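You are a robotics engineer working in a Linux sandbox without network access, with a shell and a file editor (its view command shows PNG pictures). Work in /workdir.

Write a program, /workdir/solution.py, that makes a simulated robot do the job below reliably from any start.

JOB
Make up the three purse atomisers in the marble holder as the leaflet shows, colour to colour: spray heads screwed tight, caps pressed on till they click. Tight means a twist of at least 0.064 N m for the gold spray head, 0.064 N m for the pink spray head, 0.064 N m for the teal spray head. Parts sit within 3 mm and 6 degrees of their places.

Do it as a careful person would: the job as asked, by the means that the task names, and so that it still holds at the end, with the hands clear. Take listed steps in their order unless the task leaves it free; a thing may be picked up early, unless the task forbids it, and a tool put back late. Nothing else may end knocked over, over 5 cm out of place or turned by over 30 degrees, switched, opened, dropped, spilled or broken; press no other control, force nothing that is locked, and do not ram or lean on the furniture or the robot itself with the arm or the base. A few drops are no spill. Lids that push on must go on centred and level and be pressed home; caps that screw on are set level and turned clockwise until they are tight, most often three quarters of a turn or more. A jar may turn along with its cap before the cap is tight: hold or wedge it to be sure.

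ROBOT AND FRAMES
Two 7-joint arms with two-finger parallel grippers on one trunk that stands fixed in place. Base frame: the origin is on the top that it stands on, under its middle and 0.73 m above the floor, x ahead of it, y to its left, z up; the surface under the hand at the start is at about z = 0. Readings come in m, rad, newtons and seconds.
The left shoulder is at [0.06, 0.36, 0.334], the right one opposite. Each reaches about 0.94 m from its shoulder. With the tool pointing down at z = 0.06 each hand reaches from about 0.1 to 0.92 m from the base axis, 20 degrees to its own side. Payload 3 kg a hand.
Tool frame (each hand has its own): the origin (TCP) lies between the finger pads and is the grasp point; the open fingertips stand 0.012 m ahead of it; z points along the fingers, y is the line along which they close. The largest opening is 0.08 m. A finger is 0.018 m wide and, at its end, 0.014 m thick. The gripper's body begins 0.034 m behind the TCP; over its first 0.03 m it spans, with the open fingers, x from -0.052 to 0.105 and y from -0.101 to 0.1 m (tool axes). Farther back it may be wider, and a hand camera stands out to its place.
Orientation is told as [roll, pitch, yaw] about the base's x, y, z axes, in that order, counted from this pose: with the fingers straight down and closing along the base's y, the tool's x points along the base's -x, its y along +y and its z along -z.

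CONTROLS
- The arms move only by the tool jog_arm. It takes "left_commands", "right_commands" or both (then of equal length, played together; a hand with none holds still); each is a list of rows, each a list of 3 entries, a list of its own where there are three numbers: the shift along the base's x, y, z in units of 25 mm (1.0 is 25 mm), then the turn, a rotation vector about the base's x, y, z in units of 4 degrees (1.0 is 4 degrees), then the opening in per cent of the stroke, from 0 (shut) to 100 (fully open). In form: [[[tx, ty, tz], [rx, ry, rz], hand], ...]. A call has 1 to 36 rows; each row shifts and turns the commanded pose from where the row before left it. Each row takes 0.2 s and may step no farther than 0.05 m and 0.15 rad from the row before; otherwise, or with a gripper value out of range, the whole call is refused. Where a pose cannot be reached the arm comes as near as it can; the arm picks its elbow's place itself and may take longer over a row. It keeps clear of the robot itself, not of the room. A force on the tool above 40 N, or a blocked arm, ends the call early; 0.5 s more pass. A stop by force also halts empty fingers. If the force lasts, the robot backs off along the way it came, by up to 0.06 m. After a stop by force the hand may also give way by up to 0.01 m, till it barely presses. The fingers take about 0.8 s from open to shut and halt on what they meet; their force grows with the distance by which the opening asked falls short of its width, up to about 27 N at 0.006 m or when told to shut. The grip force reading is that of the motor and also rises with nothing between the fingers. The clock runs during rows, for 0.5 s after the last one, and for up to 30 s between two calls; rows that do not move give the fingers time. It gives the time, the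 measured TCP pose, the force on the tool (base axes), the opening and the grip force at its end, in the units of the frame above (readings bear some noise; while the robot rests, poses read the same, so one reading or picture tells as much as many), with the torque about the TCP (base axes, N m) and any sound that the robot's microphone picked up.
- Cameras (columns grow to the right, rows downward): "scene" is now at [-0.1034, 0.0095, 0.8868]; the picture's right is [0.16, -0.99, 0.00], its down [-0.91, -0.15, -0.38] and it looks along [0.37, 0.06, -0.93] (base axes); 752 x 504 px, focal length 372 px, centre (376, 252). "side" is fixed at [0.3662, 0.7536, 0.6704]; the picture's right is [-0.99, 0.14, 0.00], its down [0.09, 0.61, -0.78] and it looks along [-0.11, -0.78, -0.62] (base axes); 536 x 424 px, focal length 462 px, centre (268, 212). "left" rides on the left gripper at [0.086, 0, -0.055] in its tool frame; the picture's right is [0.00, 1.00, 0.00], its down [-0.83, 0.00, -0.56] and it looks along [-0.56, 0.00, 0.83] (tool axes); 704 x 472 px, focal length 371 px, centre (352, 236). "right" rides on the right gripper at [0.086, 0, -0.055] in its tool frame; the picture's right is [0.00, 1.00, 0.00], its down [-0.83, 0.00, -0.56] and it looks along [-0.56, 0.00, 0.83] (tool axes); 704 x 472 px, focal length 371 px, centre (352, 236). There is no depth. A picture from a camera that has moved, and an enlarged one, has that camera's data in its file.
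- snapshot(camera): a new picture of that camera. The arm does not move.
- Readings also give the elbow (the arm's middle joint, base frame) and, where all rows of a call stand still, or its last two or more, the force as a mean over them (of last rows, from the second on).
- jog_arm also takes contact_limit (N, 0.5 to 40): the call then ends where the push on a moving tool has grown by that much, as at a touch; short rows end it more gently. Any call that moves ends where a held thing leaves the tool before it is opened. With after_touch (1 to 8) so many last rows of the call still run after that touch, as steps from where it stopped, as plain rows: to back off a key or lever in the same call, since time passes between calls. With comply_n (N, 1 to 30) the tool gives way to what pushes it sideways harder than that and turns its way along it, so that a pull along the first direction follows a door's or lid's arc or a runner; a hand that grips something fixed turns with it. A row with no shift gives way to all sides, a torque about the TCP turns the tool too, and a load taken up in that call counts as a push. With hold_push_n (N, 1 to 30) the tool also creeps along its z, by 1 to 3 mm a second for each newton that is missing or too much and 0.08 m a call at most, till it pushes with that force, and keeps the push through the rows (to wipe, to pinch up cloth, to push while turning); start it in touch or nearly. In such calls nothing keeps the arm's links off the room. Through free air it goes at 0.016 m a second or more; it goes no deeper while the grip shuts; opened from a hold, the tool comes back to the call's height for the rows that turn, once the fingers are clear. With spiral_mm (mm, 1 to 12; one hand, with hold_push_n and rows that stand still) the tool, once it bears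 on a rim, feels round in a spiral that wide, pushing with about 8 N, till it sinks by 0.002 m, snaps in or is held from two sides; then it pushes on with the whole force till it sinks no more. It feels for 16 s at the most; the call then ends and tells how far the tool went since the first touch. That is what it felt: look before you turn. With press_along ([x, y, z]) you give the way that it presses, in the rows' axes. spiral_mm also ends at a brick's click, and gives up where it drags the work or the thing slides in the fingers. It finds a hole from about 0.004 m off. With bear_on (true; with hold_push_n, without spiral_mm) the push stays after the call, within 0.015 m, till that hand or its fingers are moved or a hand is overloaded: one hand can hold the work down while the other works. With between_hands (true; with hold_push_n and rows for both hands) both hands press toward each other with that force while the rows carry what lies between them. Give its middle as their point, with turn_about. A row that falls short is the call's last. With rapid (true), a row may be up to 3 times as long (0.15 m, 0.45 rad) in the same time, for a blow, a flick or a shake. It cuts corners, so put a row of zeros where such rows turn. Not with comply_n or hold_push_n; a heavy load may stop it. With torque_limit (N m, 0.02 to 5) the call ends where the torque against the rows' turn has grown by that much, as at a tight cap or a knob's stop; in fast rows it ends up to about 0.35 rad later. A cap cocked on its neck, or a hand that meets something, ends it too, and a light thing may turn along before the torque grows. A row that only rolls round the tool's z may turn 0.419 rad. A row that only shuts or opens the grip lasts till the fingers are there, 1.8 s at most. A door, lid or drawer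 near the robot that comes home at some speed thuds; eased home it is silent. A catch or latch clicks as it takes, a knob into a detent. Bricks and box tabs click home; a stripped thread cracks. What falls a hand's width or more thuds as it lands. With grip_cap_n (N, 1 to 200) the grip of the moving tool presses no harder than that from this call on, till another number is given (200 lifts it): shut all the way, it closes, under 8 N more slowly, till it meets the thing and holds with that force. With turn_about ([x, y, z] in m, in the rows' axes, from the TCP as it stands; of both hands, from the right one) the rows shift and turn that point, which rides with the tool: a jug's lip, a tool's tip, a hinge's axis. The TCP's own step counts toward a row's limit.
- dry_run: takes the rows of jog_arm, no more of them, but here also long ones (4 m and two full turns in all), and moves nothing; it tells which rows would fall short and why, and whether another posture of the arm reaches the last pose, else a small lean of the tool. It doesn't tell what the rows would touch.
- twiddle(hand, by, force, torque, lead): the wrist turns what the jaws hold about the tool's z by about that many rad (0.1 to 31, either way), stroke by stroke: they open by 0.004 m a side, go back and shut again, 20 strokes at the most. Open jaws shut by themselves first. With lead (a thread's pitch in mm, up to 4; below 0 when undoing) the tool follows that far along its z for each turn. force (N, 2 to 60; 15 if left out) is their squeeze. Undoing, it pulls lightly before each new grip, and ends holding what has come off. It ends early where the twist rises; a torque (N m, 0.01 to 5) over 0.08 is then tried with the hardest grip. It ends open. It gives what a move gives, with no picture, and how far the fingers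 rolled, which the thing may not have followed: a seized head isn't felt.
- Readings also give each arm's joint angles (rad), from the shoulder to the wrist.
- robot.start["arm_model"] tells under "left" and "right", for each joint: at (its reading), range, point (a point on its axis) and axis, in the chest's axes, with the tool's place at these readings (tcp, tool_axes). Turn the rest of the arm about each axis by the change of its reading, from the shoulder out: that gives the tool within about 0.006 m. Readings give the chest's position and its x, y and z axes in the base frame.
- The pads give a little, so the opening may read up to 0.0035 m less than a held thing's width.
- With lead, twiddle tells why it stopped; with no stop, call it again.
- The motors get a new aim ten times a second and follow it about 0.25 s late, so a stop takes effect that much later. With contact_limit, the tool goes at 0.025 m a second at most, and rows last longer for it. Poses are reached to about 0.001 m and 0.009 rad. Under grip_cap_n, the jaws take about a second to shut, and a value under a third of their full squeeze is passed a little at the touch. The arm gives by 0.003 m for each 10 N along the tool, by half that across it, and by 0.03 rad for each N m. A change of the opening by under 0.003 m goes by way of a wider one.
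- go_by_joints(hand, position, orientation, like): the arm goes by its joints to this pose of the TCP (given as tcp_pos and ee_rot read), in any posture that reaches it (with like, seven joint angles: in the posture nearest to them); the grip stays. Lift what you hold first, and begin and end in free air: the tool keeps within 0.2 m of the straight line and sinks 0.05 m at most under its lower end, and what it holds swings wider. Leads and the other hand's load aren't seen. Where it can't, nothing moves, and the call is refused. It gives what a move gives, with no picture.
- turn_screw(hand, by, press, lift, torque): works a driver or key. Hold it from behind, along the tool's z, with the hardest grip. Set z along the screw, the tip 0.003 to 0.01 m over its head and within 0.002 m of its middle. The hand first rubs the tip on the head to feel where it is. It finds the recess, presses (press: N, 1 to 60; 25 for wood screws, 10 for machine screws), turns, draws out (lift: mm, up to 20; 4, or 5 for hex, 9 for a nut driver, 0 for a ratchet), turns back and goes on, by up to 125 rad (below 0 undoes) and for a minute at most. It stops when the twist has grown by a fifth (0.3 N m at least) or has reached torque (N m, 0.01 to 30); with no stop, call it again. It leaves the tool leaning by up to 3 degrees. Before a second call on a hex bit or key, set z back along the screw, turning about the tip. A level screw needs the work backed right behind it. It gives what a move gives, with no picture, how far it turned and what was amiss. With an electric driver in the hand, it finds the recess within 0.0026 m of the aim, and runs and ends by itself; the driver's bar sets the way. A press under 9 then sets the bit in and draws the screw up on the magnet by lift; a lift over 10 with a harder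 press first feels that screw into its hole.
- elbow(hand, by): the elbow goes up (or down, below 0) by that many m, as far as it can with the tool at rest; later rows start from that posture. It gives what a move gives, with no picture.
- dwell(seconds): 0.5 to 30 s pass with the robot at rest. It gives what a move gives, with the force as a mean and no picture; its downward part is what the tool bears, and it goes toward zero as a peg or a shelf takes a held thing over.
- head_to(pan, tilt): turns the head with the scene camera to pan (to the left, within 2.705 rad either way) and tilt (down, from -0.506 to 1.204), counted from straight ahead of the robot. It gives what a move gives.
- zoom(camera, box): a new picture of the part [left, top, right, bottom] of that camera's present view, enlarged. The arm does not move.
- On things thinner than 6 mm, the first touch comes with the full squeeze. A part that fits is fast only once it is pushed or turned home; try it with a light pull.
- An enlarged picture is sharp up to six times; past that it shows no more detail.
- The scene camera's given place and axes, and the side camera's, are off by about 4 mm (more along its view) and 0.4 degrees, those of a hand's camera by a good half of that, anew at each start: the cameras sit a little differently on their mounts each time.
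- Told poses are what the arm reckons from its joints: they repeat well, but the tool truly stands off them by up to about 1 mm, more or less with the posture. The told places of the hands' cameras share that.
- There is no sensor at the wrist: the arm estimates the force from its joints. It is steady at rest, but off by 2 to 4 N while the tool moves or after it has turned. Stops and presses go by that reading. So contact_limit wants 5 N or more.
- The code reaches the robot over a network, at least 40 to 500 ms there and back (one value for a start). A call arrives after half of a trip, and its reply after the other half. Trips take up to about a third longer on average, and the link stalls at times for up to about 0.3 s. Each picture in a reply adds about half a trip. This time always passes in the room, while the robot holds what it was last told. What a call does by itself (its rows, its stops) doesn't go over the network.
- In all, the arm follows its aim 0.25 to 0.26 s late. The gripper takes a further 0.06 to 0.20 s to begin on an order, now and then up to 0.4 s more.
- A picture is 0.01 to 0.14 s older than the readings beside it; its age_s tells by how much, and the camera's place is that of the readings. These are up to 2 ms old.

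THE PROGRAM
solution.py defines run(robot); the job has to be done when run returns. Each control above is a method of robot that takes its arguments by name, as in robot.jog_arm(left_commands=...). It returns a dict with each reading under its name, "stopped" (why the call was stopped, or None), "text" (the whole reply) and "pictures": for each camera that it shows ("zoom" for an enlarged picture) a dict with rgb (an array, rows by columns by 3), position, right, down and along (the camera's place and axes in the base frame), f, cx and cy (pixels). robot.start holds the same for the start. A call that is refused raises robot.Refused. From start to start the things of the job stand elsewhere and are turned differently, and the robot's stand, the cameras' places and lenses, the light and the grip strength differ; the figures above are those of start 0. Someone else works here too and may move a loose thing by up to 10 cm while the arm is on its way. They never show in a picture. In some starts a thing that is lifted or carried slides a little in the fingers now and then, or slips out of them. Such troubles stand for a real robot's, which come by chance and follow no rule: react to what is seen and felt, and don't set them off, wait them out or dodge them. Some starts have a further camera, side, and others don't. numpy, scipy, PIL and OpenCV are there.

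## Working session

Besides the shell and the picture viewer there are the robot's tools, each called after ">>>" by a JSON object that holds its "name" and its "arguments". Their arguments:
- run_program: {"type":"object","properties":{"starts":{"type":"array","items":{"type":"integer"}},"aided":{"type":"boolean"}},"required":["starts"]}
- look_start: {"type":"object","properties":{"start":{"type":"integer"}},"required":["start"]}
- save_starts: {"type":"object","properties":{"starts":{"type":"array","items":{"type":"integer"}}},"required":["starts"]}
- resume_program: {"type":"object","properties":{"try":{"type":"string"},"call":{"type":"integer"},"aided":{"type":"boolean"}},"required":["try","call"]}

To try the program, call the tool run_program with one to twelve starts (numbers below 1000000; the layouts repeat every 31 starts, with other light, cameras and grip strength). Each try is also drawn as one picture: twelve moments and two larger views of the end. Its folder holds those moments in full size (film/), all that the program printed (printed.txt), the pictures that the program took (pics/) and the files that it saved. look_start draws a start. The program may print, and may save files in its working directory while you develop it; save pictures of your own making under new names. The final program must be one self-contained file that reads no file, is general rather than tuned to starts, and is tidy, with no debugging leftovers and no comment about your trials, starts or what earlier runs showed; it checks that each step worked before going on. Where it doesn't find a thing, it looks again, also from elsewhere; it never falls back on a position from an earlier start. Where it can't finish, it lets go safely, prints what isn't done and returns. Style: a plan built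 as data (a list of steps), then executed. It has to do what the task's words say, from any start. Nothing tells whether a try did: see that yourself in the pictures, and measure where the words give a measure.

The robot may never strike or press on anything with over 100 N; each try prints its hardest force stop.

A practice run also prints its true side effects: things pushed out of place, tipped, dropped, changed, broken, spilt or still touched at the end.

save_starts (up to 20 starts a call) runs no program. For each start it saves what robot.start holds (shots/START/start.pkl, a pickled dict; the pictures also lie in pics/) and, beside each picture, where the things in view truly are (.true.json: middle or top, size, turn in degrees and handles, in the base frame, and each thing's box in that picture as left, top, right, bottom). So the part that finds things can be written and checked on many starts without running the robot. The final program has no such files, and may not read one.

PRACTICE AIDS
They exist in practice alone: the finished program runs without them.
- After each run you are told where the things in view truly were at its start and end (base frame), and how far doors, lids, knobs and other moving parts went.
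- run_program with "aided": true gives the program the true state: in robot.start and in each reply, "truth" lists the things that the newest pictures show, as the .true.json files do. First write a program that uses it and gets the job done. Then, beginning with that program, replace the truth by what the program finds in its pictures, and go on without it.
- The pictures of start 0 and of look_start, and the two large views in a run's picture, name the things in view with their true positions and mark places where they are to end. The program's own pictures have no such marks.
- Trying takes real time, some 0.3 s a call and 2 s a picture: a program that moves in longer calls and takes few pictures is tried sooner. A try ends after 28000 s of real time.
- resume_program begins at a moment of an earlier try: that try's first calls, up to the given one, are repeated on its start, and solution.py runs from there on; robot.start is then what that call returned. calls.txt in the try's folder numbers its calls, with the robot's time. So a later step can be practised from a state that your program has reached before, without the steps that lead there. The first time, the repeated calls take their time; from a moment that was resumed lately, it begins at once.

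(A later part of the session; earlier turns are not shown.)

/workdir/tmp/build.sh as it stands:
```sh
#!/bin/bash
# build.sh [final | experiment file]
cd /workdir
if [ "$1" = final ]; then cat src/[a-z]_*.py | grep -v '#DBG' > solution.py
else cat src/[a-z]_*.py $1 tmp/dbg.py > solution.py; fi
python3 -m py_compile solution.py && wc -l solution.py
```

>>> {"name": "resume_program", "arguments": {"try": "017_start135", "call": 56, "aided": true}}

```text
start 135: the program ran to its end; ended at 360 s after 119 calls; force stops 0; side effects: none; picture: runs/022_start135/film.png
truly, at the start (base frame, m): marble holder middle [0.162, 0.051, 0.015], turned -109.0 degrees; gold atomiser case middle [0.398, 0.395, 0.035], turned 56.0 degrees; perfume refill middle [0.295, 0.324, 0.046], turned -88.0 degrees; pink atomiser case middle [0.424, 0.072, 0.035], turned -147.0 degrees; perfume refill middle [0.297, 0.268, 0.046], turned -88.0 degrees; teal atomiser case middle [0.284, 0.421, 0.035], turned 176.0 degrees; perfume refill middle [0.299, 0.212, 0.046], turned -88.0 degrees; gold spray head middle [0.372, -0.039, 0.022], turned 162.0 degrees; gold atomiser cap middle [0.358, 0.037, 0.019], turned 88.0 degrees; pink spray head middle [0.178, -0.25, 0.022], turned -99.0 degrees; pink atomiser cap middle [0.183, -0.168, 0.019], turned 11.0 degrees; teal spray head middle [0.382, -0.306, 0.022], turned 93.0 degrees; teal atomiser cap middle [0.444, -0.207, 0.015], turned -83.0 degrees; purse spray leaflet middle [0.596, 0.005, 0.133], turned -97.0 degrees; cap board middle [0.318, -0.178, 0.006], turned -86.0 degrees; refill board middle [0.337, 0.27, 0.008], turned -88.0 degrees
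truly, at the end (base frame, m): marble holder middle [0.162, 0.051, 0.015], turned -109.0 degrees; gold atomiser case middle [0.189, 0.107, 0.043], turned -109.0 degrees; perfume refill middle [0.295, 0.324, 0.046], turned -88.0 degrees; pink atomiser case middle [0.424, 0.072, 0.035], turned -147.0 degrees; perfume refill middle [0.297, 0.268, 0.046], turned -88.0 degrees; teal atomiser case middle [0.284, 0.421, 0.035], turned 176.0 degrees; perfume refill middle [0.299, 0.212, 0.046], turned -88.0 degrees; gold spray head middle [0.372, -0.039, 0.022], turned 162.0 degrees; gold atomiser cap middle [0.358, 0.037, 0.019], turned 88.0 degrees; pink spray head middle [0.178, -0.25, 0.022], turned -99.0 degrees; pink atomiser cap middle [0.183, -0.168, 0.019], turned 11.0 degrees; teal spray head middle [0.382, -0.306, 0.022], turned 93.0 degrees; teal atomiser cap middle [0.444, -0.207, 0.015], turned -83.0 degrees
! dragging case [530. 231.  44. -20.   0.  -2.] [ 2. 60.  0.]
! moving gold case 90 to 90 lean -110
! moving gold case 90 to 0 lean 70
All three atomisers are made up.
real 286 cpu 66
```

```bash
cd /workdir; grep -n -A4 -E "^! drag" runs/022_start135/log.txt | cut -c1-420; grep "gold case at" runs/022_start135/log.txt | head -3; tmp/build.sh
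```

```text
26:! dragging case [530. 231.  44. -20.   0.  -2.] [ 2. 60.  0.]
27-    #33 t181.0 jog_arm l {'contact_limit': 8} p[529.9 231.4  52.2] F[-0.2, -1.9, 2.0] M[0.16, 0.04, 0.11] o0.0 g23.0 
28-    #34 t183.7 jog_arm l {'contact_limit': 6} p[530.3 231.   44.1] F[1.4, 0.5, -0.7] M[-0.04, 0.13, -0.12] o0.0 g22.5 ["stopped in row 11 (left hand): the force on the tool changed by as much as was asked; the commanded pose now lies on the row's line, as far along as the tool got"]
29-    #35 t188.7 jog_arm l {'hold_push_n': 5, 'press_along': [0, 0, -1], 'contact_limit': 14} p[532.4 291.5  44.2] F[2.9, -1.4, 3.5] M[-0.12, 0.25, -0.09] o0.0 g22.6 
30-holder fits [[np.float64(1.0)], [np.float64(1.0)], [np.float64(1.0)]]
  0.62 gold case at [552.1 239.4  13.8] tilt 90.0 | err [ 0.1  1.4 -0.2] true tilt 90 dyaw 34.8
  0.74 gold case at [554.2 299.6  13.8] tilt 90.0 | err [ 0.2  0.6 -0.2] true tilt 90 dyaw -13.5
   gold case at [554.2 298.7  14. ] tilt 90.0 | err [ 0.2 -0.3 -0. ] true tilt 90 dyaw 1.7
1862 solution.py
```

>>> {"name": "run_program", "arguments": {"starts": [158,159,161,162,163,165,167,168,169], "aided": true}}

```text
start 158: the program ran to its end; ended at 1060 s after 374 calls; force stops 0; side effects: none; picture: runs/023_start158/film.png
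truly, at the start (base frame, m): marble holder middle [0.256, 0.038, 0.015], turned -92.0 degrees; gold atomiser case middle [0.137, 0.228, 0.035], turned -178.0 degrees; perfume refill middle [0.231, 0.329, 0.046], turned -90.0 degrees; pink atomiser case middle [0.398, -0.069, 0.035], turned 73.0 degrees; perfume refill middle [0.231, 0.273, 0.046], turned -90.0 degrees; teal atomiser case middle [0.377, 0.149, 0.035], turned 62.0 degrees; perfume refill middle [0.231, 0.217, 0.046], turned -90.0 degrees; gold spray head middle [0.148, 0.012, 0.022], turned 60.0 degrees; gold atomiser cap middle [0.341, 0.068, 0.019], turned -75.0 degrees; pink spray head middle [0.125, -0.24, 0.022], turned 174.0 degrees; pink atomiser cap middle [0.259, -0.329, 0.019], turned 74.0 degrees; teal spray head middle [0.401, -0.128, 0.022], turned 106.0 degrees; teal atomiser cap middle [0.133, -0.099, 0.019], turned 87.0 degrees; purse spray leaflet middle [0.549, -0.054, 0.133], turned -94.0 degrees; refill board middle [0.271, 0.273, 0.008], turned -90.0 degrees; cap board middle [0.26, -0.185, 0.006], turned -90.0 degrees
truly, at the end (base frame, m): marble holder middle [0.256, 0.038, 0.015], turned -92.0 degrees; gold atomiser case middle [0.266, 0.099, 0.043], turned -91.0 degrees; perfume refill middle [0.263, -0.025, 0.054], turned 138.0 degrees; pink atomiser case middle [0.264, 0.037, 0.043], turned 179.0 degrees; perfume refill middle [0.264, 0.036, 0.054], turned -104.0 degrees; teal atomiser case middle [0.262, -0.025, 0.043], turned -3.0 degrees; perfume refill middle [0.265, 0.098, 0.054], turned -120.0 degrees; gold spray head middle [0.266, 0.099, 0.09], turned 92.0 degrees; gold atomiser cap middle [0.266, 0.099, 0.099], turned -151.0 degrees; pink spray head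 middle [0.264, 0.037, 0.09], turned -97.0 degrees; pink atomiser cap middle [0.264, 0.037, 0.099], turned 142.0 degrees; teal spray head middle [0.262, -0.025, 0.09], turned -169.0 degrees; teal atomiser cap middle [0.262, -0.025, 0.099], turned 154.0 degrees
All three atomisers are made up.
real 1259 cpu 32

start 159: the program ran to its end; ended at 913 s after 378 calls; force stops 0; side effects: none; picture: runs/023_start159/film.png
truly, at the start (base frame, m): marble holder middle [0.295, -0.054, 0.015], turned 23.0 degrees; gold atomiser case middle [0.209, 0.105, 0.035], turned -11.0 degrees; perfume refill middle [0.274, 0.285, 0.046], turned -93.0 degrees; pink atomiser case middle [0.295, 0.354, 0.035], turned -24.0 degrees; perfume refill middle [0.271, 0.229, 0.046], turned -93.0 degrees; teal atomiser case middle [0.184, 0.273, 0.035], turned -6.0 degrees; perfume refill middle [0.269, 0.174, 0.046], turned -93.0 degrees; gold spray head middle [0.197, -0.202, 0.022], turned -31.0 degrees; gold atomiser cap middle [0.46, -0.103, 0.019], turned -11.0 degrees; pink spray head middle [0.419, 0.1, 0.022], turned -136.0 degrees; pink atomiser cap middle [0.451, -0.317, 0.019], turned 13.0 degrees; teal spray head middle [0.264, -0.413, 0.022], turned -70.0 degrees; teal atomiser cap middle [0.314, -0.36, 0.019], turned -169.0 degrees; purse spray leaflet middle [0.595, -0.083, 0.133], turned -90.0 degrees; refill board middle [0.311, 0.227, 0.008], turned -93.0 degrees; cap board middle [0.31, -0.235, 0.006], turned -90.0 degrees
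truly, at the end (base frame, m): marble holder middle [0.295, -0.054, 0.015], turned 23.0 degrees; gold atomiser case middle [0.234, -0.071, 0.043], turned -67.0 degrees; perfume refill middle [0.35, -0.024, 0.054], turned -10.0 degrees; pink atomiser case middle [0.291, -0.047, 0.043], turned -67.0 degrees; perfume refill middle [0.291, -0.048, 0.054], turned 4.0 degrees; teal atomiser case middle [0.349, -0.023, 0.043], turned 23.0 degrees; perfume refill middle [0.234, -0.071, 0.054], turned -11.0 degrees; gold spray head middle [0.234, -0.071, 0.09], turned -37.0 degrees; gold atomiser cap middle [0.234, -0.071, 0.099], turned -150.0 degrees; pink spray head middle [0.291, -0.047, 0.09], turned -65.0 degrees; pink atomiser cap middle [0.291, -0.047, 0.099], turned -4.0 degrees; teal spray head middle [0.349, -0.023, 0.09], turned 77.0 degrees; teal atomiser cap middle [0.349, -0.023, 0.099], turned 99.0 degrees
! 293 fit the cap of the gold atomiser the fingers did not close on the cap
All three atomisers are made up.
real 1161 cpu 37

start 161: the program ran to its end; ended at 917 s after 370 calls; force stops 0; side effects: none; picture: runs/023_start161/film.png
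truly, at the start (base frame, m): marble holder middle [0.343, -0.005, 0.015], turned -96.0 degrees; gold atomiser case middle [0.428, 0.311, 0.035], turned -151.0 degrees; perfume refill middle [0.244, 0.257, 0.046], turned -87.0 degrees; pink atomiser case middle [0.429, -0.043, 0.035], turned 100.0 degrees; perfume refill middle [0.247, 0.202, 0.046], turned -87.0 degrees; teal atomiser case middle [0.45, 0.181, 0.035], turned -23.0 degrees; perfume refill middle [0.25, 0.146, 0.046], turned -87.0 degrees; gold spray head middle [0.142, -0.246, 0.022], turned 101.0 degrees; gold atomiser cap middle [0.188, -0.048, 0.019], turned -117.0 degrees; pink spray head middle [0.238, 0.078, 0.022], turned -4.0 degrees; pink atomiser cap middle [0.458, -0.263, 0.019], turned 16.0 degrees; teal spray head middle [0.182, -0.151, 0.022], turned 77.0 degrees; teal atomiser cap middle [0.388, -0.397, 0.019], turned -84.0 degrees; purse spray leaflet middle [0.605, -0.064, 0.133], turned -90.0 degrees; cap board middle [0.31, -0.235, 0.006], turned -90.0 degrees; refill board middle [0.287, 0.204, 0.008], turned -87.0 degrees
truly, at the end (base frame, m): marble holder middle [0.343, -0.005, 0.015], turned -96.0 degrees; gold atomiser case middle [0.357, 0.055, 0.043], turned -5.0 degrees; perfume refill middle [0.345, -0.068, 0.054], turned -168.0 degrees; pink atomiser case middle [0.351, -0.007, 0.043], turned 175.0 degrees; perfume refill middle [0.351, -0.007, 0.054], turned -48.0 degrees; teal atomiser case middle [0.345, -0.068, 0.043], turned -95.0 degrees; perfume refill middle [0.357, 0.055, 0.054], turned -60.0 degrees; gold spray head middle [0.357, 0.055, 0.09], turned 144.0 degrees; gold atomiser cap middle [0.357, 0.055, 0.099], turned -49.0 degrees; pink spray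 head middle [0.351, -0.007, 0.09], turned -172.0 degrees; pink atomiser cap middle [0.351, -0.007, 0.099], turned 39.0 degrees; teal spray head middle [0.345, -0.068, 0.09], turned 27.0 degrees; teal atomiser cap middle [0.345, -0.068, 0.099], turned 30.0 degrees
! 14 look over the table the holder is not where it was seen
! slid head [  0.76   1.21 -12.94   0.48  -0.19   0.02]
All three atomisers are made up.
real 1173 cpu 37

start 162: the program ran to its end; ended at 895 s after 366 calls; force stops 0; side effects: none; picture: runs/023_start162/film.png
truly, at the start (base frame, m): marble holder middle [0.335, -0.014, 0.015], turned -75.0 degrees; gold atomiser case middle [0.39, 0.278, 0.035], turned 104.0 degrees; perfume refill middle [0.207, 0.272, 0.046], turned -96.0 degrees; pink atomiser case middle [0.213, 0.073, 0.035], turned 81.0 degrees; perfume refill middle [0.202, 0.216, 0.046], turned -96.0 degrees; teal atomiser case middle [0.151, 0.075, 0.035], turned -17.0 degrees; perfume refill middle [0.196, 0.16, 0.046], turned -96.0 degrees; gold spray head middle [0.269, -0.361, 0.022], turned 78.0 degrees; gold atomiser cap middle [0.366, -0.155, 0.019], turned 3.0 degrees; pink spray head middle [0.103, -0.107, 0.022], turned 47.0 degrees; pink atomiser cap middle [0.161, -0.064, 0.019], turned 34.0 degrees; teal spray head middle [0.408, -0.345, 0.022], turned -3.0 degrees; teal atomiser cap middle [0.378, -0.404, 0.019], turned 52.0 degrees; purse spray leaflet middle [0.527, -0.09, 0.133], turned -89.0 degrees
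truly, at the end (base frame, m): marble holder middle [0.335, -0.014, 0.015], turned -75.0 degrees; gold atomiser case middle [0.327, 0.048, 0.043], turned 105.0 degrees; perfume refill middle [0.358, -0.072, 0.054], turned -96.0 degrees; pink atomiser case middle [0.343, -0.012, 0.043], turned 15.0 degrees; perfume refill middle [0.342, -0.013, 0.054], turned -94.0 degrees; teal atomiser case middle [0.358, -0.072, 0.043], turned 16.0 degrees; perfume refill middle [0.326, 0.049, 0.054], turned -108.0 degrees; gold spray head middle [0.327, 0.048, 0.09], turned -71.0 degrees; gold atomiser cap middle [0.327, 0.048, 0.099], turned 92.0 degrees; pink spray head middle [0.343, -0.012, 0.09], turned 33.0 degrees; pink atomiser cap middle [0.343, -0.012, 0.099], turned -176.0 degrees; teal spray head middle [0.358, -0.072, 0.09], turned -118.0 degrees; teal atomiser cap middle [0.358, -0.072, 0.099], turned 39.0 degrees
All three atomisers are made up.
real 1121 cpu 36

start 163: the program ran to its end; ended at 882 s after 358 calls; force stops 0; side effects: none; picture: runs/023_start163/film.png
truly, at the start (base frame, m): marble holder middle [0.33, 0.024, 0.015], turned 11.0 degrees; gold atomiser case middle [0.204, 0.217, 0.035], turned 108.0 degrees; perfume refill middle [0.344, 0.247, 0.046], turned -93.0 degrees; pink atomiser case middle [0.262, 0.335, 0.035], turned 148.0 degrees; perfume refill middle [0.341, 0.191, 0.046], turned -93.0 degrees; teal atomiser case middle [0.377, 0.343, 0.035], turned 67.0 degrees; perfume refill middle [0.338, 0.136, 0.046], turned -93.0 degrees; gold spray head middle [0.328, -0.093, 0.022], turned -58.0 degrees; gold atomiser cap middle [0.202, -0.311, 0.019], turned 2.0 degrees; pink spray head middle [0.443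, -0.298, 0.022], turned 141.0 degrees; pink atomiser cap middle [0.447, -0.116, 0.019], turned 69.0 degrees; teal spray head middle [0.19, -0.134, 0.022], turned 173.0 degrees; teal atomiser cap middle [0.346, -0.374, 0.019], turned 90.0 degrees; refill board middle [0.381, 0.19, 0.008], turned -93.0 degrees; purse spray leaflet middle [0.597, -0.121, 0.133], turned -89.0 degrees; cap board middle [0.31, -0.235, 0.006], turned -90.0 degrees
truly, at the end (base frame, m): marble holder middle [0.33, 0.024, 0.015], turned 11.0 degrees; gold atomiser case middle [0.268, 0.021, 0.043], turned 11.0 degrees; perfume refill middle [0.389, 0.044, 0.054], turned 6.0 degrees; pink atomiser case middle [0.329, 0.032, 0.043], turned -169.0 degrees; perfume refill middle [0.33, 0.032, 0.054], turned 173.0 degrees; teal atomiser case middle [0.39, 0.044, 0.043], turned 12.0 degrees; perfume refill middle [0.268, 0.02, 0.054], turned 7.0 degrees; gold spray head middle [0.268, 0.021, 0.09], turned -109.0 degrees; gold atomiser cap middle [0.268, 0.021, 0.099], turned -33.0 degrees; pink spray head middle [0.329, 0.032, 0.09], turned -40.0 degrees; pink atomiser cap middle [0.329, 0.032, 0.099], turned 93.0 degrees; teal spray head middle [0.39, 0.044, 0.09], turned 39.0 degrees; teal atomiser cap middle [0.39, 0.044, 0.099], turned 144.0 degrees
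All three atomisers are made up.
real 1150 cpu 37

start 165: the program ran to its end; ended at 869 s after 360 calls; force stops 0; side effects: none; picture: runs/023_start165/film.png
truly, at the start (base frame, m): marble holder middle [0.268, 0.021, 0.015], turned -176.0 degrees; gold atomiser case middle [0.172, 0.234, 0.035], turned -108.0 degrees; perfume refill middle [0.265, 0.265, 0.046], turned -90.0 degrees; pink atomiser case middle [0.311, 0.319, 0.035], turned -88.0 degrees; perfume refill middle [0.264, 0.209, 0.046], turned -90.0 degrees; teal atomiser case middle [0.433, 0.225, 0.035], turned -14.0 degrees; perfume refill middle [0.264, 0.153, 0.046], turned -90.0 degrees; gold spray head middle [0.499, -0.287, 0.022], turned 61.0 degrees; gold atomiser cap middle [0.446, 0.129, 0.019], turned 80.0 degrees; pink spray head middle [0.451, -0.209, 0.022], turned -6.0 degrees; pink atomiser cap middle [0.4, -0.091, 0.019], turned 145.0 degrees; teal spray head middle [0.254, -0.358, 0.022], turned -27.0 degrees; teal atomiser cap middle [0.192, -0.242, 0.019], turned -36.0 degrees; purse spray leaflet middle [0.609, 0.051, 0.133], turned -89.0 degrees; refill board middle [0.304, 0.209, 0.008], turned -90.0 degrees
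truly, at the end (base frame, m): marble holder middle [0.268, 0.021, 0.015], turned -176.0 degrees; gold atomiser case middle [0.331, 0.017, 0.043], turned 95.0 degrees; perfume refill middle [0.207, 0.007, 0.054], turned -174.0 degrees; pink atomiser case middle [0.269, 0.013, 0.043], turned 5.0 degrees; perfume refill middle [0.269, 0.012, 0.054], turned 5.0 degrees; teal atomiser case middle [0.207, 0.008, 0.043], turned 6.0 degrees; perfume refill middle [0.33, 0.017, 0.054], turned -27.0 degrees; gold spray head middle [0.331, 0.017, 0.09], turned 141.0 degrees; gold atomiser cap middle [0.331, 0.017, 0.099], turned -151.0 degrees; pink spray head middle [0.269, 0.013, 0.09], turned -148.0 degrees; pink atomiser cap middle [0.269, 0.013, 0.099], turned -39.0 degrees; teal spray head middle [0.207, 0.008, 0.09], turned 68.0 degrees; teal atomiser cap middle [0.207, 0.008, 0.099], turned 119.0 degrees
All three atomisers are made up.
real 1134 cpu 37

start 167: the program ran to its end; ended at 863 s after 357 calls; force stops 0; side effects: none; picture: runs/023_start167/film.png
truly, at the start (base frame, m): marble holder middle [0.385, 0.039, 0.015], turned -179.0 degrees; gold atomiser case middle [0.443, 0.324, 0.035], turned -172.0 degrees; perfume refill middle [0.256, 0.354, 0.046], turned -98.0 degrees; pink atomiser case middle [0.178, 0.054, 0.035], turned -42.0 degrees; perfume refill middle [0.248, 0.299, 0.046], turned -98.0 degrees; teal atomiser case middle [0.418, 0.192, 0.035], turned 103.0 degrees; perfume refill middle [0.24, 0.243, 0.046], turned -98.0 degrees; gold spray head middle [0.459, -0.151, 0.022], turned -112.0 degrees; gold atomiser cap middle [0.332, -0.338, 0.019], turned 7.0 degrees; pink spray head middle [0.202,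 0.154, 0.022], turned -61.0 degrees; pink atomiser cap middle [0.445, -0.253, 0.019], turned 117.0 degrees; teal spray head middle [0.247, 0.074, 0.022], turned -117.0 degrees; teal atomiser cap middle [0.276, -0.049, 0.019], turned 105.0 degrees; purse spray leaflet middle [0.61, 0.035, 0.133], turned -92.0 degrees; refill board middle [0.288, 0.293, 0.008], turned -98.0 degrees
truly, at the end (base frame, m): marble holder middle [0.385, 0.039, 0.015], turned -179.0 degrees; gold atomiser case middle [0.447, 0.031, 0.043], turned 1.0 degrees; perfume refill middle [0.324, 0.03, 0.054], turned 54.0 degrees; pink atomiser case middle [0.385, 0.03, 0.043], turned -89.0 degrees; perfume refill middle [0.385, 0.03, 0.054], turned -20.0 degrees; teal atomiser case middle [0.323, 0.03, 0.043], turned 1.0 degrees; perfume refill middle [0.447, 0.032, 0.054], turned 174.0 degrees; gold spray head middle [0.447, 0.031, 0.09], turned 51.0 degrees; gold atomiser cap middle [0.447, 0.031, 0.099], turned 31.0 degrees; pink spray head middle [0.385, 0.03, 0.09], turned -47.0 degrees; pink atomiser cap middle [0.385, 0.03, 0.099], turned 150.0 degrees; teal spray head middle [0.323, 0.03, 0.09], turned 19.0 degrees; teal atomiser cap middle [0.323, 0.03, 0.099], turned -12.0 degrees
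All three atomisers are made up.
real 1131 cpu 34

start 168: the program ran to its end; ended at 911 s after 367 calls; force stops 0; side effects: none; picture: runs/023_start168/film.png
truly, at the start (base frame, m): marble holder middle [0.311, -0.002, 0.015], turned -84.0 degrees; gold atomiser case middle [0.209, 0.348, 0.035], turned 167.0 degrees; perfume refill middle [0.315, 0.282, 0.046], turned -92.0 degrees; pink atomiser case middle [0.361, 0.329, 0.035], turned -37.0 degrees; perfume refill middle [0.313, 0.226, 0.046], turned -92.0 degrees; teal atomiser case middle [0.206, 0.06, 0.035], turned -169.0 degrees; perfume refill middle [0.311, 0.17, 0.046], turned -92.0 degrees; gold spray head middle [0.17, -0.138, 0.022], turned -160.0 degrees; gold atomiser cap middle [0.421, 0.0, 0.019], turned -78.0 degrees; pink spray head middle [0.407, -0.104, 0.022], turned -39.0 degrees; pink atomiser cap middle [0.442, -0.211, 0.019], turned 108.0 degrees; teal spray head middle [0.265, -0.342, 0.022], turned -15.0 degrees; teal atomiser cap middle [0.19, -0.072, 0.019], turned 49.0 degrees; purse spray leaflet middle [0.601, 0.037, 0.133], turned -90.0 degrees; refill board middle [0.353, 0.225, 0.008], turned -92.0 degrees
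truly, at the end (base frame, m): marble holder middle [0.311, -0.002, 0.015], turned -84.0 degrees; gold atomiser case middle [0.312, 0.06, 0.043], turned 96.0 degrees; perfume refill middle [0.326, -0.063, 0.054], turned -133.0 degrees; pink atomiser case middle [0.319, -0.001, 0.043], turned 5.0 degrees; perfume refill middle [0.319, -0.002, 0.054], turned -105.0 degrees; teal atomiser case middle [0.325, -0.063, 0.043], turned -84.0 degrees; perfume refill middle [0.313, 0.06, 0.054], turned -119.0 degrees; gold spray head middle [0.312, 0.06, 0.09], turned -36.0 degrees; gold atomiser cap middle [0.312, 0.06, 0.099], turned -176.0 degrees; pink spray head middle [0.319, -0.001, 0.09], turned 81.0 degrees; pink atomiser cap middle [0.319, -0.001, 0.099], turned 35.0 degrees; teal spray head middle [0.325, -0.063, 0.09], turned 155.0 degrees; teal atomiser cap middle [0.325, -0.063, 0.099], turned 144.0 degrees
! stuck case gold 20.2
All three atomisers are made up.
real 1195 cpu 36

start 169: the program ran to its end; ended at 871 s after 370 calls; force stops 0; side effects: none; picture: runs/023_start169/film.png
truly, at the start (base frame, m): marble holder middle [0.362, -0.004, 0.015], turned -85.0 degrees; gold atomiser case middle [0.422, 0.337, 0.035], turned -93.0 degrees; perfume refill middle [0.249, 0.276, 0.046], turned -85.0 degrees; pink atomiser case middle [0.424, 0.245, 0.035], turned 180.0 degrees; perfume refill middle [0.254, 0.22, 0.046], turned -85.0 degrees; teal atomiser case middle [0.174, 0.06, 0.035], turned -92.0 degrees; perfume refill middle [0.258, 0.164, 0.046], turned -85.0 degrees; gold spray head middle [0.159, -0.258, 0.022], turned 148.0 degrees; gold atomiser cap middle [0.449, -0.027, 0.019], turned 125.0 degrees;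 pink spray head middle [0.191, -0.132, 0.022], turned 117.0 degrees; pink atomiser cap middle [0.309, -0.361, 0.019], turned 35.0 degrees; teal spray head middle [0.178, -0.065, 0.022], turned -87.0 degrees; teal atomiser cap middle [0.391, -0.364, 0.019], turned -95.0 degrees; purse spray leaflet middle [0.601, -0.058, 0.133], turned -92.0 degrees; cap board middle [0.329, -0.227, 0.006], turned -85.0 degrees; refill board middle [0.293, 0.223, 0.008], turned -85.0 degrees
truly, at the end (base frame, m): marble holder middle [0.362, -0.004, 0.015], turned -85.0 degrees; gold atomiser case middle [0.365, 0.059, 0.043], turned 6.0 degrees; perfume refill middle [0.375, -0.066, 0.054], turned -138.0 degrees; pink atomiser case middle [0.37, -0.003, 0.043], turned 97.0 degrees; perfume refill middle [0.371, -0.002, 0.054], turned -64.0 degrees; teal atomiser case middle [0.376, -0.065, 0.043], turned -174.0 degrees; perfume refill middle [0.365, 0.059, 0.054], turned -82.0 degrees; gold spray head middle [0.365, 0.059, 0.09], turned -116.0 degrees; gold atomiser cap middle [0.365, 0.059, 0.099], turned 36.0 degrees; pink spray head middle [0.37, -0.003, 0.09], turned -102.0 degrees; pink atomiser cap middle [0.37, -0.003, 0.099], turned 7.0 degrees; teal spray head middle [0.376, -0.065, 0.09], turned -128.0 degrees; teal atomiser cap middle [0.376, -0.065, 0.099], turned 13.0 degrees
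All three atomisers are made up.
real 1100 cpu 35
```

```bash
cd /workdir; grep -E "calib|holder|^!" runs/023_start161/log.txt | head -12 | cut -c1-200; grep -h "^calib" runs/023_*/log.txt | sed 's/np.float64//' | awk '{print}' | cut -c1-170 | sed -E 's/ +/ /g' | grep -o -E '^calib [a-z]+|\[[^][]*\]$' | paste - - | tr '\n' ';'
```

```text
calib left [ 0.41  4.38 -0.   -0.07  0.16 -0.28] [-0.74  2.1   1.96  0.04  0.07  0.03] [1.   0.47 1.  ]
! 14 look over the table the holder is not where it was seen
calib left [ 0.8   4.96  0.   -0.02 -0.04 -0.02] [ 0.65  0.82  1.42 -0.09 -0.22 -0.11] [1.   0.97 0.94]
   None holder at [343.   -5.3  15. ] tilt 0.0 | err [ 0.  -0.3  0. ] true tilt 0 dyaw 0.5
calib right [ 0.24 -0.07  0.   -0.03  0.1  -0.09] [2.14 2.39 3.14 0.01 0.24 0.05] [1.   0.99 1.  ]
   None holder at [342.9  -5.6  15. ] tilt 0.1 | err [-0.1 -0.6  0. ] true tilt 0 dyaw 0.4
calib scene [ 0.83 -1.88 -3.5   0.14  0.04  0.02] [np.float64(1.0)]
holder fits [[np.float64(1.0)], [np.float64(1.0)], [np.float64(1.0)]]
   None holder at [342.9  -5.6  15. ] tilt 0.1 | err [-0.1 -0.6  0. ] true tilt 0 dyaw 0.4
   None holder at [343.   -5.3  15. ] tilt 0.1 | err [-0.  -0.3  0. ] true tilt 0 dyaw 0.4
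   None holder at [342.8  -5.5  15. ] tilt 0.1 | err [-0.2 -0.5  0. ] true tilt 0 dyaw 0.4
   None holder at [342.8  -5.4  15.1] tilt 0.1 | err [-0.2 -0.4  0.1] true tilt 0 dyaw 0.4
calib left	[1. 1. 1.];calib right	[1. 1. 1.];calib scene	[(1.0)];calib left	[1. 0.98 1. ];calib right	[1. 1. 0.98];calib scene	[(1.0)];calib left	[1. 0.47 1. ];calib left	[1. 0.97 0.94];calib right	[1. 0.99 1. ];calib scene	[(1.0)];calib left	[1. 1. 0.97];calib right	[1. 1. 1.];calib scene	[(1.0)];calib left	[1. 1. 1.];calib right	[1. 1. 1.];calib scene	[(1.0)];calib left	[1. 1. 1.];calib right	[1. 1. 0.99];calib scene	[(1.0)];calib left	[1. 1. 1.];calib right	[1. 1. 0.96];calib scene	[(1.0)];calib left	[1. 1. 1.];calib right	[1. 0.99 1. ];calib scene	[(1.0)];calib left	[1. 0.96 1. ];calib right	[1. 0.97 1. ];calib scene	[(0.9896496010001792)];
```

>>> {"name": "run_program", "arguments": {"starts": [171,172,173,180,181,182,184,185], "aided": true}}

```text
start 171: the program ran to its end; ended at 859 s after 354 calls; force stops 0; side effects: none; picture: runs/024_start171/film.png
truly, at the start (base frame, m): marble holder middle [0.359, 0.015, 0.015], turned -173.0 degrees; gold atomiser case middle [0.406, -0.08, 0.035], turned 10.0 degrees; perfume refill middle [0.245, 0.277, 0.046], turned -79.0 degrees; pink atomiser case middle [0.337, 0.342, 0.035], turned 12.0 degrees; perfume refill middle [0.256, 0.222, 0.046], turned -79.0 degrees; teal atomiser case middle [0.418, 0.206, 0.035], turned 44.0 degrees; perfume refill middle [0.267, 0.167, 0.046], turned -79.0 degrees; gold spray head middle [0.303, -0.097, 0.022], turned -18.0 degrees; gold atomiser cap middle [0.159, -0.013, 0.019], turned 147.0 degrees; pink spray head middle [0.48, -0.274, 0.022], turned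 70.0 degrees; pink atomiser cap middle [0.135, -0.087, 0.019], turned 144.0 degrees; teal spray head middle [0.407, -0.142, 0.022], turned -151.0 degrees; teal atomiser cap middle [0.181, -0.25, 0.019], turned 81.0 degrees; purse spray leaflet middle [0.608, 0.038, 0.133], turned -86.0 degrees; refill board middle [0.295, 0.23, 0.008], turned -79.0 degrees; cap board middle [0.284, -0.232, 0.006], turned -89.0 degrees
truly, at the end (base frame, m): marble holder middle [0.359, 0.015, 0.015], turned -173.0 degrees; gold atomiser case middle [0.422, 0.014, 0.043], turned -83.0 degrees; perfume refill middle [0.299, 0.0, 0.054], turned -162.0 degrees; pink atomiser case middle [0.36, 0.007, 0.043], turned 8.0 degrees; perfume refill middle [0.361, 0.008, 0.054], turned -177.0 degrees; teal atomiser case middle [0.298, 0.0, 0.043], turned 8.0 degrees; perfume refill middle [0.422, 0.015, 0.054], turned -14.0 degrees; gold spray head middle [0.422, 0.014, 0.09], turned 61.0 degrees; gold atomiser cap middle [0.422, 0.014, 0.099], turned -59.0 degrees; pink spray head middle [0.36, 0.007, 0.09], turned 0.0 degrees; pink atomiser cap middle [0.36, 0.007, 0.099], turned 48.0 degrees; teal spray head middle [0.298, 0.0, 0.09], turned -97.0 degrees; teal atomiser cap middle [0.298, 0.0, 0.099], turned 53.0 degrees
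All three atomisers are made up.
real 1172 cpu 34

start 172: the program ran to its end; ended at 1127 s after 430 calls; force stops 0; side effects: none; picture: runs/024_start172/film.png
truly, at the start (base frame, m): marble holder middle [0.243, -0.002, 0.015], turned 133.0 degrees; gold atomiser case middle [0.427, 0.121, 0.035], turned -16.0 degrees; perfume refill middle [0.265, 0.28, 0.046], turned -94.0 degrees; pink atomiser case middle [0.431, 0.262, 0.035], turned 130.0 degrees; perfume refill middle [0.26, 0.225, 0.046], turned -94.0 degrees; teal atomiser case middle [0.174, 0.255, 0.035], turned -101.0 degrees; perfume refill middle [0.256, 0.169, 0.046], turned -94.0 degrees; gold spray head middle [0.4, -0.101, 0.022], turned 57.0 degrees; gold atomiser cap middle [0.282, -0.352, 0.019], turned -119.0 degrees; pink spray head middle [0.329, -0.414, 0.022], turned -171.0 degrees; pink atomiser cap middle [0.39, 0.049, 0.019], turned -124.0 degrees; teal spray head middle [0.465, -0.077, 0.022], turned 162.0 degrees; teal atomiser cap middle [0.462, -0.268, 0.019], turned 176.0 degrees; cap board middle [0.31, -0.235, 0.006], turned -90.0 degrees; purse spray leaflet middle [0.623, -0.027, 0.133], turned -89.0 degrees; refill board middle [0.3, 0.222, 0.008], turned -94.0 degrees
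truly, at the end (base frame, m): marble holder middle [0.243, -0.002, 0.015], turned 133.0 degrees; gold atomiser case middle [0.279, -0.053, 0.043], turned -136.0 degrees; perfume refill middle [0.194, 0.038, 0.054], turned -83.0 degrees; pink atomiser case middle [0.237, -0.008, 0.043], turned -137.0 degrees; perfume refill middle [0.237, -0.008, 0.054], turned -84.0 degrees; teal atomiser case middle [0.194, 0.038, 0.043], turned -136.0 degrees; perfume refill middle [0.279, -0.054, 0.054], turned -92.0 degrees; gold spray head middle [0.279, -0.053, 0.09], turned 136.0 degrees; gold atomiser cap middle [0.279, -0.053, 0.099], turned 119.0 degrees; pink spray head middle [0.237, -0.008, 0.09], turned -87.0 degrees; pink atomiser cap middle [0.237, -0.008, 0.099], turned -4.0 degrees; teal spray head middle [0.194, 0.038, 0.09], turned 141.0 degrees; teal atomiser cap middle [0.194, 0.038, 0.099], turned -48.0 degrees
! 94 fit the case of the teal atomiser the case is not seen in the fingers
! 105 fit the case of the teal atomiser the case is not seen in the fingers
! look at [0.46 0.12 0.03] True
! 268 fit the head of the pink atomiser the fingers did not close on the head
All three atomisers are made up.
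real 1448 cpu 56

start 173: the program ran to its end; ended at 920 s after 376 calls; force stops 0; side effects: none; picture: runs/024_start173/film.png
truly, at the start (base frame, m): marble holder middle [0.273, -0.002, 0.015], turned 1.0 degrees; gold atomiser case middle [0.333, 0.351, 0.035], turned -139.0 degrees; perfume refill middle [0.321, 0.301, 0.046], turned -110.0 degrees; pink atomiser case middle [0.191, 0.304, 0.035], turned -55.0 degrees; perfume refill middle [0.302, 0.249, 0.046], turned -110.0 degrees; teal atomiser case middle [0.465, 0.299, 0.035], turned -34.0 degrees; perfume refill middle [0.283, 0.196, 0.046], turned -110.0 degrees; gold spray head middle [0.182, -0.162, 0.022], turned 172.0 degrees; gold atomiser cap middle [0.3, -0.378, 0.019], turned -124.0 degrees; pink spray head middle [0.427, 0.043, 0.022], turned -169.0 degrees; pink atomiser cap middle [0.168, -0.262, 0.019], turned -173.0 degrees; teal spray head middle [0.427, -0.044, 0.022], turned -18.0 degrees; teal atomiser cap middle [0.241, -0.107, 0.019], turned -134.0 degrees; purse spray leaflet middle [0.613, -0.041, 0.133], turned -93.0 degrees; refill board middle [0.34, 0.235, 0.008], turned -110.0 degrees; cap board middle [0.31, -0.235, 0.006], turned -90.0 degrees
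truly, at the end (base frame, m): marble holder middle [0.273, -0.003, 0.015], turned 1.0 degrees; gold atomiser case middle [0.211, 0.005, 0.043], turned -178.0 degrees; perfume refill middle [0.335, 0.006, 0.054], turned 160.0 degrees; pink atomiser case middle [0.273, 0.005, 0.043], turned 2.0 degrees; perfume refill middle [0.274, 0.005, 0.054], turned -17.0 degrees; teal atomiser case middle [0.335, 0.006, 0.043], turned -89.0 degrees; perfume refill middle [0.211, 0.004, 0.054], turned -7.0 degrees; gold spray head middle [0.211, 0.005, 0.09], turned 22.0 degrees; gold atomiser cap middle [0.211, 0.005, 0.099], turned -101.0 degrees; pink spray head middle [0.273, 0.005, 0.09], turned -29.0 degrees; pink atomiser cap middle [0.273, 0.005, 0.099], turned 131.0 degrees; teal spray head middle [0.335, 0.006, 0.09], turned 146.0 degrees; teal atomiser cap middle [0.335, 0.006, 0.099], turned -92.0 degrees
All three atomisers are made up.
real 1211 cpu 34

start 180: the program ran to its end; ended at 1058 s after 414 calls; force stops 0; side effects: none; picture: runs/024_start180/film.png
truly, at the start (base frame, m): marble holder middle [0.331, -0.024, 0.015], turned -86.0 degrees; gold atomiser case middle [0.42, 0.291, 0.035], turned 9.0 degrees; perfume refill middle [0.235, 0.25, 0.046], turned -83.0 degrees; pink atomiser case middle [0.435, -0.081, 0.035], turned -170.0 degrees; perfume refill middle [0.242, 0.194, 0.046], turned -83.0 degrees; teal atomiser case middle [0.24, 0.333, 0.035], turned -155.0 degrees; perfume refill middle [0.248, 0.139, 0.046], turned -83.0 degrees; gold spray head middle [0.406, -0.389, 0.022], turned -75.0 degrees; gold atomiser cap middle [0.229, -0.078, 0.019], turned -155.0 degrees; pink spray head middle [0.418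, 0.047, 0.022], turned 112.0 degrees; pink atomiser cap middle [0.433, -0.294, 0.019], turned -57.0 degrees; teal spray head middle [0.148, -0.033, 0.022], turned -120.0 degrees; teal atomiser cap middle [0.139, -0.206, 0.019], turned 125.0 degrees; purse spray leaflet middle [0.594, -0.117, 0.133], turned -89.0 degrees; cap board middle [0.309, -0.236, 0.006], turned -91.0 degrees
truly, at the end (base frame, m): marble holder middle [0.332, -0.024, 0.015], turned -86.0 degrees; gold atomiser case middle [0.335, 0.039, 0.043], turned 5.0 degrees; perfume refill middle [0.34, -0.023, 0.054], turned 161.0 degrees; pink atomiser case middle [0.34, -0.023, 0.043], turned -85.0 degrees; perfume refill middle [0.345, -0.086, 0.054], turned 83.0 degrees; teal atomiser case middle [0.345, -0.085, 0.043], turned 95.0 degrees; perfume refill middle [0.335, 0.038, 0.054], turned -64.0 degrees; gold spray head middle [0.335, 0.039, 0.09], turned -97.0 degrees; gold atomiser cap middle [0.335, 0.039, 0.099], turned 114.0 degrees; pink spray head middle [0.34, -0.023, 0.09], turned 145.0 degrees; pink atomiser cap middle [0.34, -0.023, 0.099], turned -96.0 degrees; teal spray head middle [0.345, -0.085, 0.09], turned 138.0 degrees; teal atomiser cap middle [0.345, -0.085, 0.099], turned 142.0 degrees
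! 135 fit the refill of the pink atomiser the part has slipped out of the fingers
! refused right [ 0.1  -0.6  -0.65  2.3  -0.35  1.5   0.  ] [ 1.1   0.28  0.15  2.08 -0.06  0.79 -0.59] it found no way there; nothing moved
! moving None refill 90 to 90 lean -90
All three atomisers are made up.
real 1342 cpu 54

start 181: the program ran to its end; ended at 992 s after 426 calls; force stops 0; side effects: none; picture: runs/024_start181/film.png
truly, at the start (base frame, m): marble holder middle [0.313, 0.082, 0.015], turned 170.0 degrees; gold atomiser case middle [0.33, 0.244, 0.045], turned -91.0 degrees; perfume refill middle [0.251, 0.302, 0.046], turned -91.0 degrees; pink atomiser case middle [0.346, -0.064, 0.035], turned -23.0 degrees; perfume refill middle [0.25, 0.246, 0.046], turned -91.0 degrees; teal atomiser case middle [0.333, 0.381, 0.035], turned 36.0 degrees; perfume refill middle [0.249, 0.19, 0.046], turned -91.0 degrees; gold spray head middle [0.328, -0.361, 0.022], turned 72.0 degrees; gold atomiser cap middle [0.086, -0.209, 0.019], turned -100.0 degrees; pink spray head middle [0.111, -0.084, 0.022], turned -156.0 degrees; pink atomiser cap middle [0.097, 0.045, 0.019], turned 101.0 degrees; teal spray head middle [0.386, -0.187, 0.022], turned -8.0 degrees; teal atomiser cap middle [0.106, -0.146, 0.019], turned -130.0 degrees; purse spray leaflet middle [0.554, 0.081, 0.133], turned -95.0 degrees; refill board middle [0.29, 0.245, 0.008], turned -91.0 degrees
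truly, at the end (base frame, m): marble holder middle [0.313, 0.082, 0.015], turned 170.0 degrees; gold atomiser case middle [0.372, 0.064, 0.043], turned -99.0 degrees; perfume refill middle [0.25, 0.085, 0.054], turned -116.0 degrees; pink atomiser case middle [0.312, 0.075, 0.043], turned 80.0 degrees; perfume refill middle [0.312, 0.076, 0.054], turned -177.0 degrees; teal atomiser case middle [0.251, 0.085, 0.043], turned -9.0 degrees; perfume refill middle [0.372, 0.064, 0.054], turned 170.0 degrees; gold spray head middle [0.372, 0.064, 0.09], turned -13.0 degrees; gold atomiser cap middle [0.372, 0.064, 0.099], turned -39.0 degrees; pink spray head middle [0.312, 0.075, 0.09], turned 88.0 degrees; pink atomiser cap middle [0.312, 0.075, 0.099], turned 43.0 degrees; teal spray head middle [0.251, 0.085, 0.09], turned 43.0 degrees; teal atomiser cap middle [0.251, 0.085, 0.099], turned 11.0 degrees
! 309 fit the cap of the gold atomiser the part has slipped out of the fingers
! look at [ 0.19 -0.15  0.03] True
! moving gold cap 90 to 90 lean -90
All three atomisers are made up.
real 1283 cpu 50

start 182: the program ran to its end; ended at 976 s after 372 calls; force stops 0; side effects: none; picture: runs/024_start182/film.png
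truly, at the start (base frame, m): marble holder middle [0.329, 0.041, 0.015], turned -19.0 degrees; gold atomiser case middle [0.352, -0.08, 0.035], turned -7.0 degrees; perfume refill middle [0.268, 0.282, 0.046], turned -87.0 degrees; pink atomiser case middle [0.172, 0.134, 0.035], turned 174.0 degrees; perfume refill middle [0.271, 0.226, 0.046], turned -87.0 degrees; teal atomiser case middle [0.434, 0.291, 0.035], turned 119.0 degrees; perfume refill middle [0.273, 0.17, 0.046], turned -87.0 degrees; gold spray head middle [0.214, -0.343, 0.022], turned -150.0 degrees; gold atomiser cap middle [0.45, -0.091, 0.019], turned -133.0 degrees; pink spray head middle [0.164, -0.185, 0.022], turned 74.0 degrees; pink atomiser cap middle [0.295, -0.132, 0.019], turned 119.0 degrees; teal spray head middle [0.199, -0.108, 0.022], turned -91.0 degrees; teal atomiser cap middle [0.45, -0.331, 0.019], turned 76.0 degrees; purse spray leaflet middle [0.601, -0.069, 0.133], turned -90.0 degrees; cap board middle [0.31, -0.235, 0.006], turned -90.0 degrees; refill board middle [0.311, 0.228, 0.008], turned -87.0 degrees
truly, at the end (base frame, m): marble holder middle [0.329, 0.041, 0.015], turned -19.0 degrees; gold atomiser case middle [0.273, 0.069, 0.043], turned -109.0 degrees; perfume refill middle [0.391, 0.03, 0.054], turned 59.0 degrees; pink atomiser case middle [0.332, 0.048, 0.043], turned -18.0 degrees; perfume refill middle [0.333, 0.049, 0.054], turned 147.0 degrees; teal atomiser case middle [0.391, 0.029, 0.043], turned 72.0 degrees; perfume refill middle [0.274, 0.069, 0.054], turned 163.0 degrees; gold spray head middle [0.273, 0.069, 0.09], turned -37.0 degrees; gold atomiser cap middle [0.273, 0.069, 0.099], turned 5.0 degrees; pink spray head middle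 [0.332, 0.048, 0.09], turned -33.0 degrees; pink atomiser cap middle [0.332, 0.048, 0.099], turned 177.0 degrees; teal spray head middle [0.391, 0.029, 0.09], turned -65.0 degrees; teal atomiser cap middle [0.391, 0.029, 0.099], turned -65.0 degrees
All three atomisers are made up.
real 1234 cpu 33

start 184: the program ran to its end; ended at 946 s after 368 calls; force stops 0; side effects: none; picture: runs/024_start184/film.png
truly, at the start (base frame, m): marble holder middle [0.28, -0.009, 0.015], turned -90.0 degrees; gold atomiser case middle [0.189, 0.247, 0.035], turned -179.0 degrees; perfume refill middle [0.345, 0.301, 0.046], turned -88.0 degrees; pink atomiser case middle [0.184, 0.075, 0.035], turned -7.0 degrees; perfume refill middle [0.347, 0.245, 0.046], turned -88.0 degrees; teal atomiser case middle [0.363, 0.055, 0.035], turned 172.0 degrees; perfume refill middle [0.348, 0.189, 0.046], turned -88.0 degrees; gold spray head middle [0.136, -0.232, 0.022], turned -132.0 degrees; gold atomiser cap middle [0.437, 0.051, 0.019], turned -17.0 degrees; pink spray head middle [0.11, -0.116, 0.022], turned -71.0 degrees; pink atomiser cap middle [0.339, -0.381, 0.019], turned -82.0 degrees; teal spray head middle [0.421, -0.045, 0.022], turned 9.0 degrees; teal atomiser cap middle [0.445, -0.346, 0.019], turned -67.0 degrees; purse spray leaflet middle [0.617, -0.054, 0.133], turned -91.0 degrees; cap board middle [0.31, -0.235, 0.006], turned -90.0 degrees; refill board middle [0.387, 0.246, 0.008], turned -88.0 degrees
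truly, at the end (base frame, m): marble holder middle [0.28, -0.009, 0.015], turned -90.0 degrees; gold atomiser case middle [0.289, 0.053, 0.043], turned -179.0 degrees; perfume refill middle [0.289, -0.071, 0.054], turned -128.0 degrees; pink atomiser case middle [0.288, -0.009, 0.043], turned 90.0 degrees; perfume refill middle [0.287, -0.01, 0.054], turned -108.0 degrees; teal atomiser case middle [0.288, -0.071, 0.043], turned 90.0 degrees; perfume refill middle [0.289, 0.053, 0.054], turned -42.0 degrees; gold spray head middle [0.289, 0.053, 0.09], turned -54.0 degrees; gold atomiser cap middle [0.289, 0.053, 0.099], turned 17.0 degrees; pink spray head middle [0.288, -0.009, 0.09], turned -100.0 degrees; pink atomiser cap middle [0.288, -0.009, 0.099], turned 39.0 degrees; teal spray head middle [0.288, -0.071, 0.09], turned 83.0 degrees; teal atomiser cap middle [0.288, -0.071, 0.099], turned 41.0 degrees
! barred left [ 136.3  -231.94   29.45  -13.24   -3.33 -151.33] [ 1.24  0.42  0.18  2.09  0.17  0.59 -1.38]
All three atomisers are made up.
real 1258 cpu 37

start 185: the program ran to its end; ended at 907 s after 377 calls; force stops 1, the hardest at 40 N; side effects: none; picture: runs/024_start185/film.png
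truly, at the start (base frame, m): marble holder middle [0.297, 0.013, 0.015], turned 3.0 degrees; gold atomiser case middle [0.165, 0.069, 0.035], turned -6.0 degrees; perfume refill middle [0.17, 0.271, 0.046], turned -90.0 degrees; pink atomiser case middle [0.305, 0.108, 0.035], turned -10.0 degrees; perfume refill middle [0.17, 0.215, 0.046], turned -90.0 degrees; teal atomiser case middle [0.313, 0.326, 0.035], turned -117.0 degrees; perfume refill middle [0.17, 0.159, 0.046], turned -90.0 degrees; gold spray head middle [0.243, -0.371, 0.022], turned 57.0 degrees; gold atomiser cap middle [0.06, -0.176, 0.019], turned -140.0 degrees; pink spray head middle [0.137, -0.024, 0.022], turned 22.0 degrees; pink atomiser cap middle [0.335, -0.326, 0.019], turned 110.0 degrees; teal spray head middle [0.372, -0.227, 0.022], turned 12.0 degrees; teal atomiser cap middle [0.27, -0.095, 0.019], turned -36.0 degrees; purse spray leaflet middle [0.51, -0.01, 0.133], turned -90.0 degrees; refill board middle [0.21, 0.215, 0.008], turned -90.0 degrees
truly, at the end (base frame, m): marble holder middle [0.297, 0.013, 0.015], turned 3.0 degrees; gold atomiser case middle [0.235, 0.018, 0.043], turned -87.0 degrees; perfume refill middle [0.358, 0.024, 0.054], turned 5.0 degrees; pink atomiser case middle [0.296, 0.02, 0.043], turned -87.0 degrees; perfume refill middle [0.296, 0.02, 0.054], turned -30.0 degrees; teal atomiser case middle [0.358, 0.023, 0.043], turned -176.0 degrees; perfume refill middle [0.235, 0.017, 0.054], turned 5.0 degrees; gold spray head middle [0.235, 0.018, 0.09], turned 165.0 degrees; gold atomiser cap middle [0.235, 0.018, 0.099], turned 109.0 degrees; pink spray head middle [0.296, 0.02, 0.09], turned 41.0 degrees; pink atomiser cap middle [0.296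, 0.02, 0.099], turned 160.0 degrees; teal spray head middle [0.358, 0.023, 0.09], turned 18.0 degrees; teal atomiser cap middle [0.358, 0.023, 0.099], turned -4.0 degrees
! 172 fit the head of the gold atomiser the left arm met something on its way
All three atomisers are made up.
real 1278 cpu 39
```

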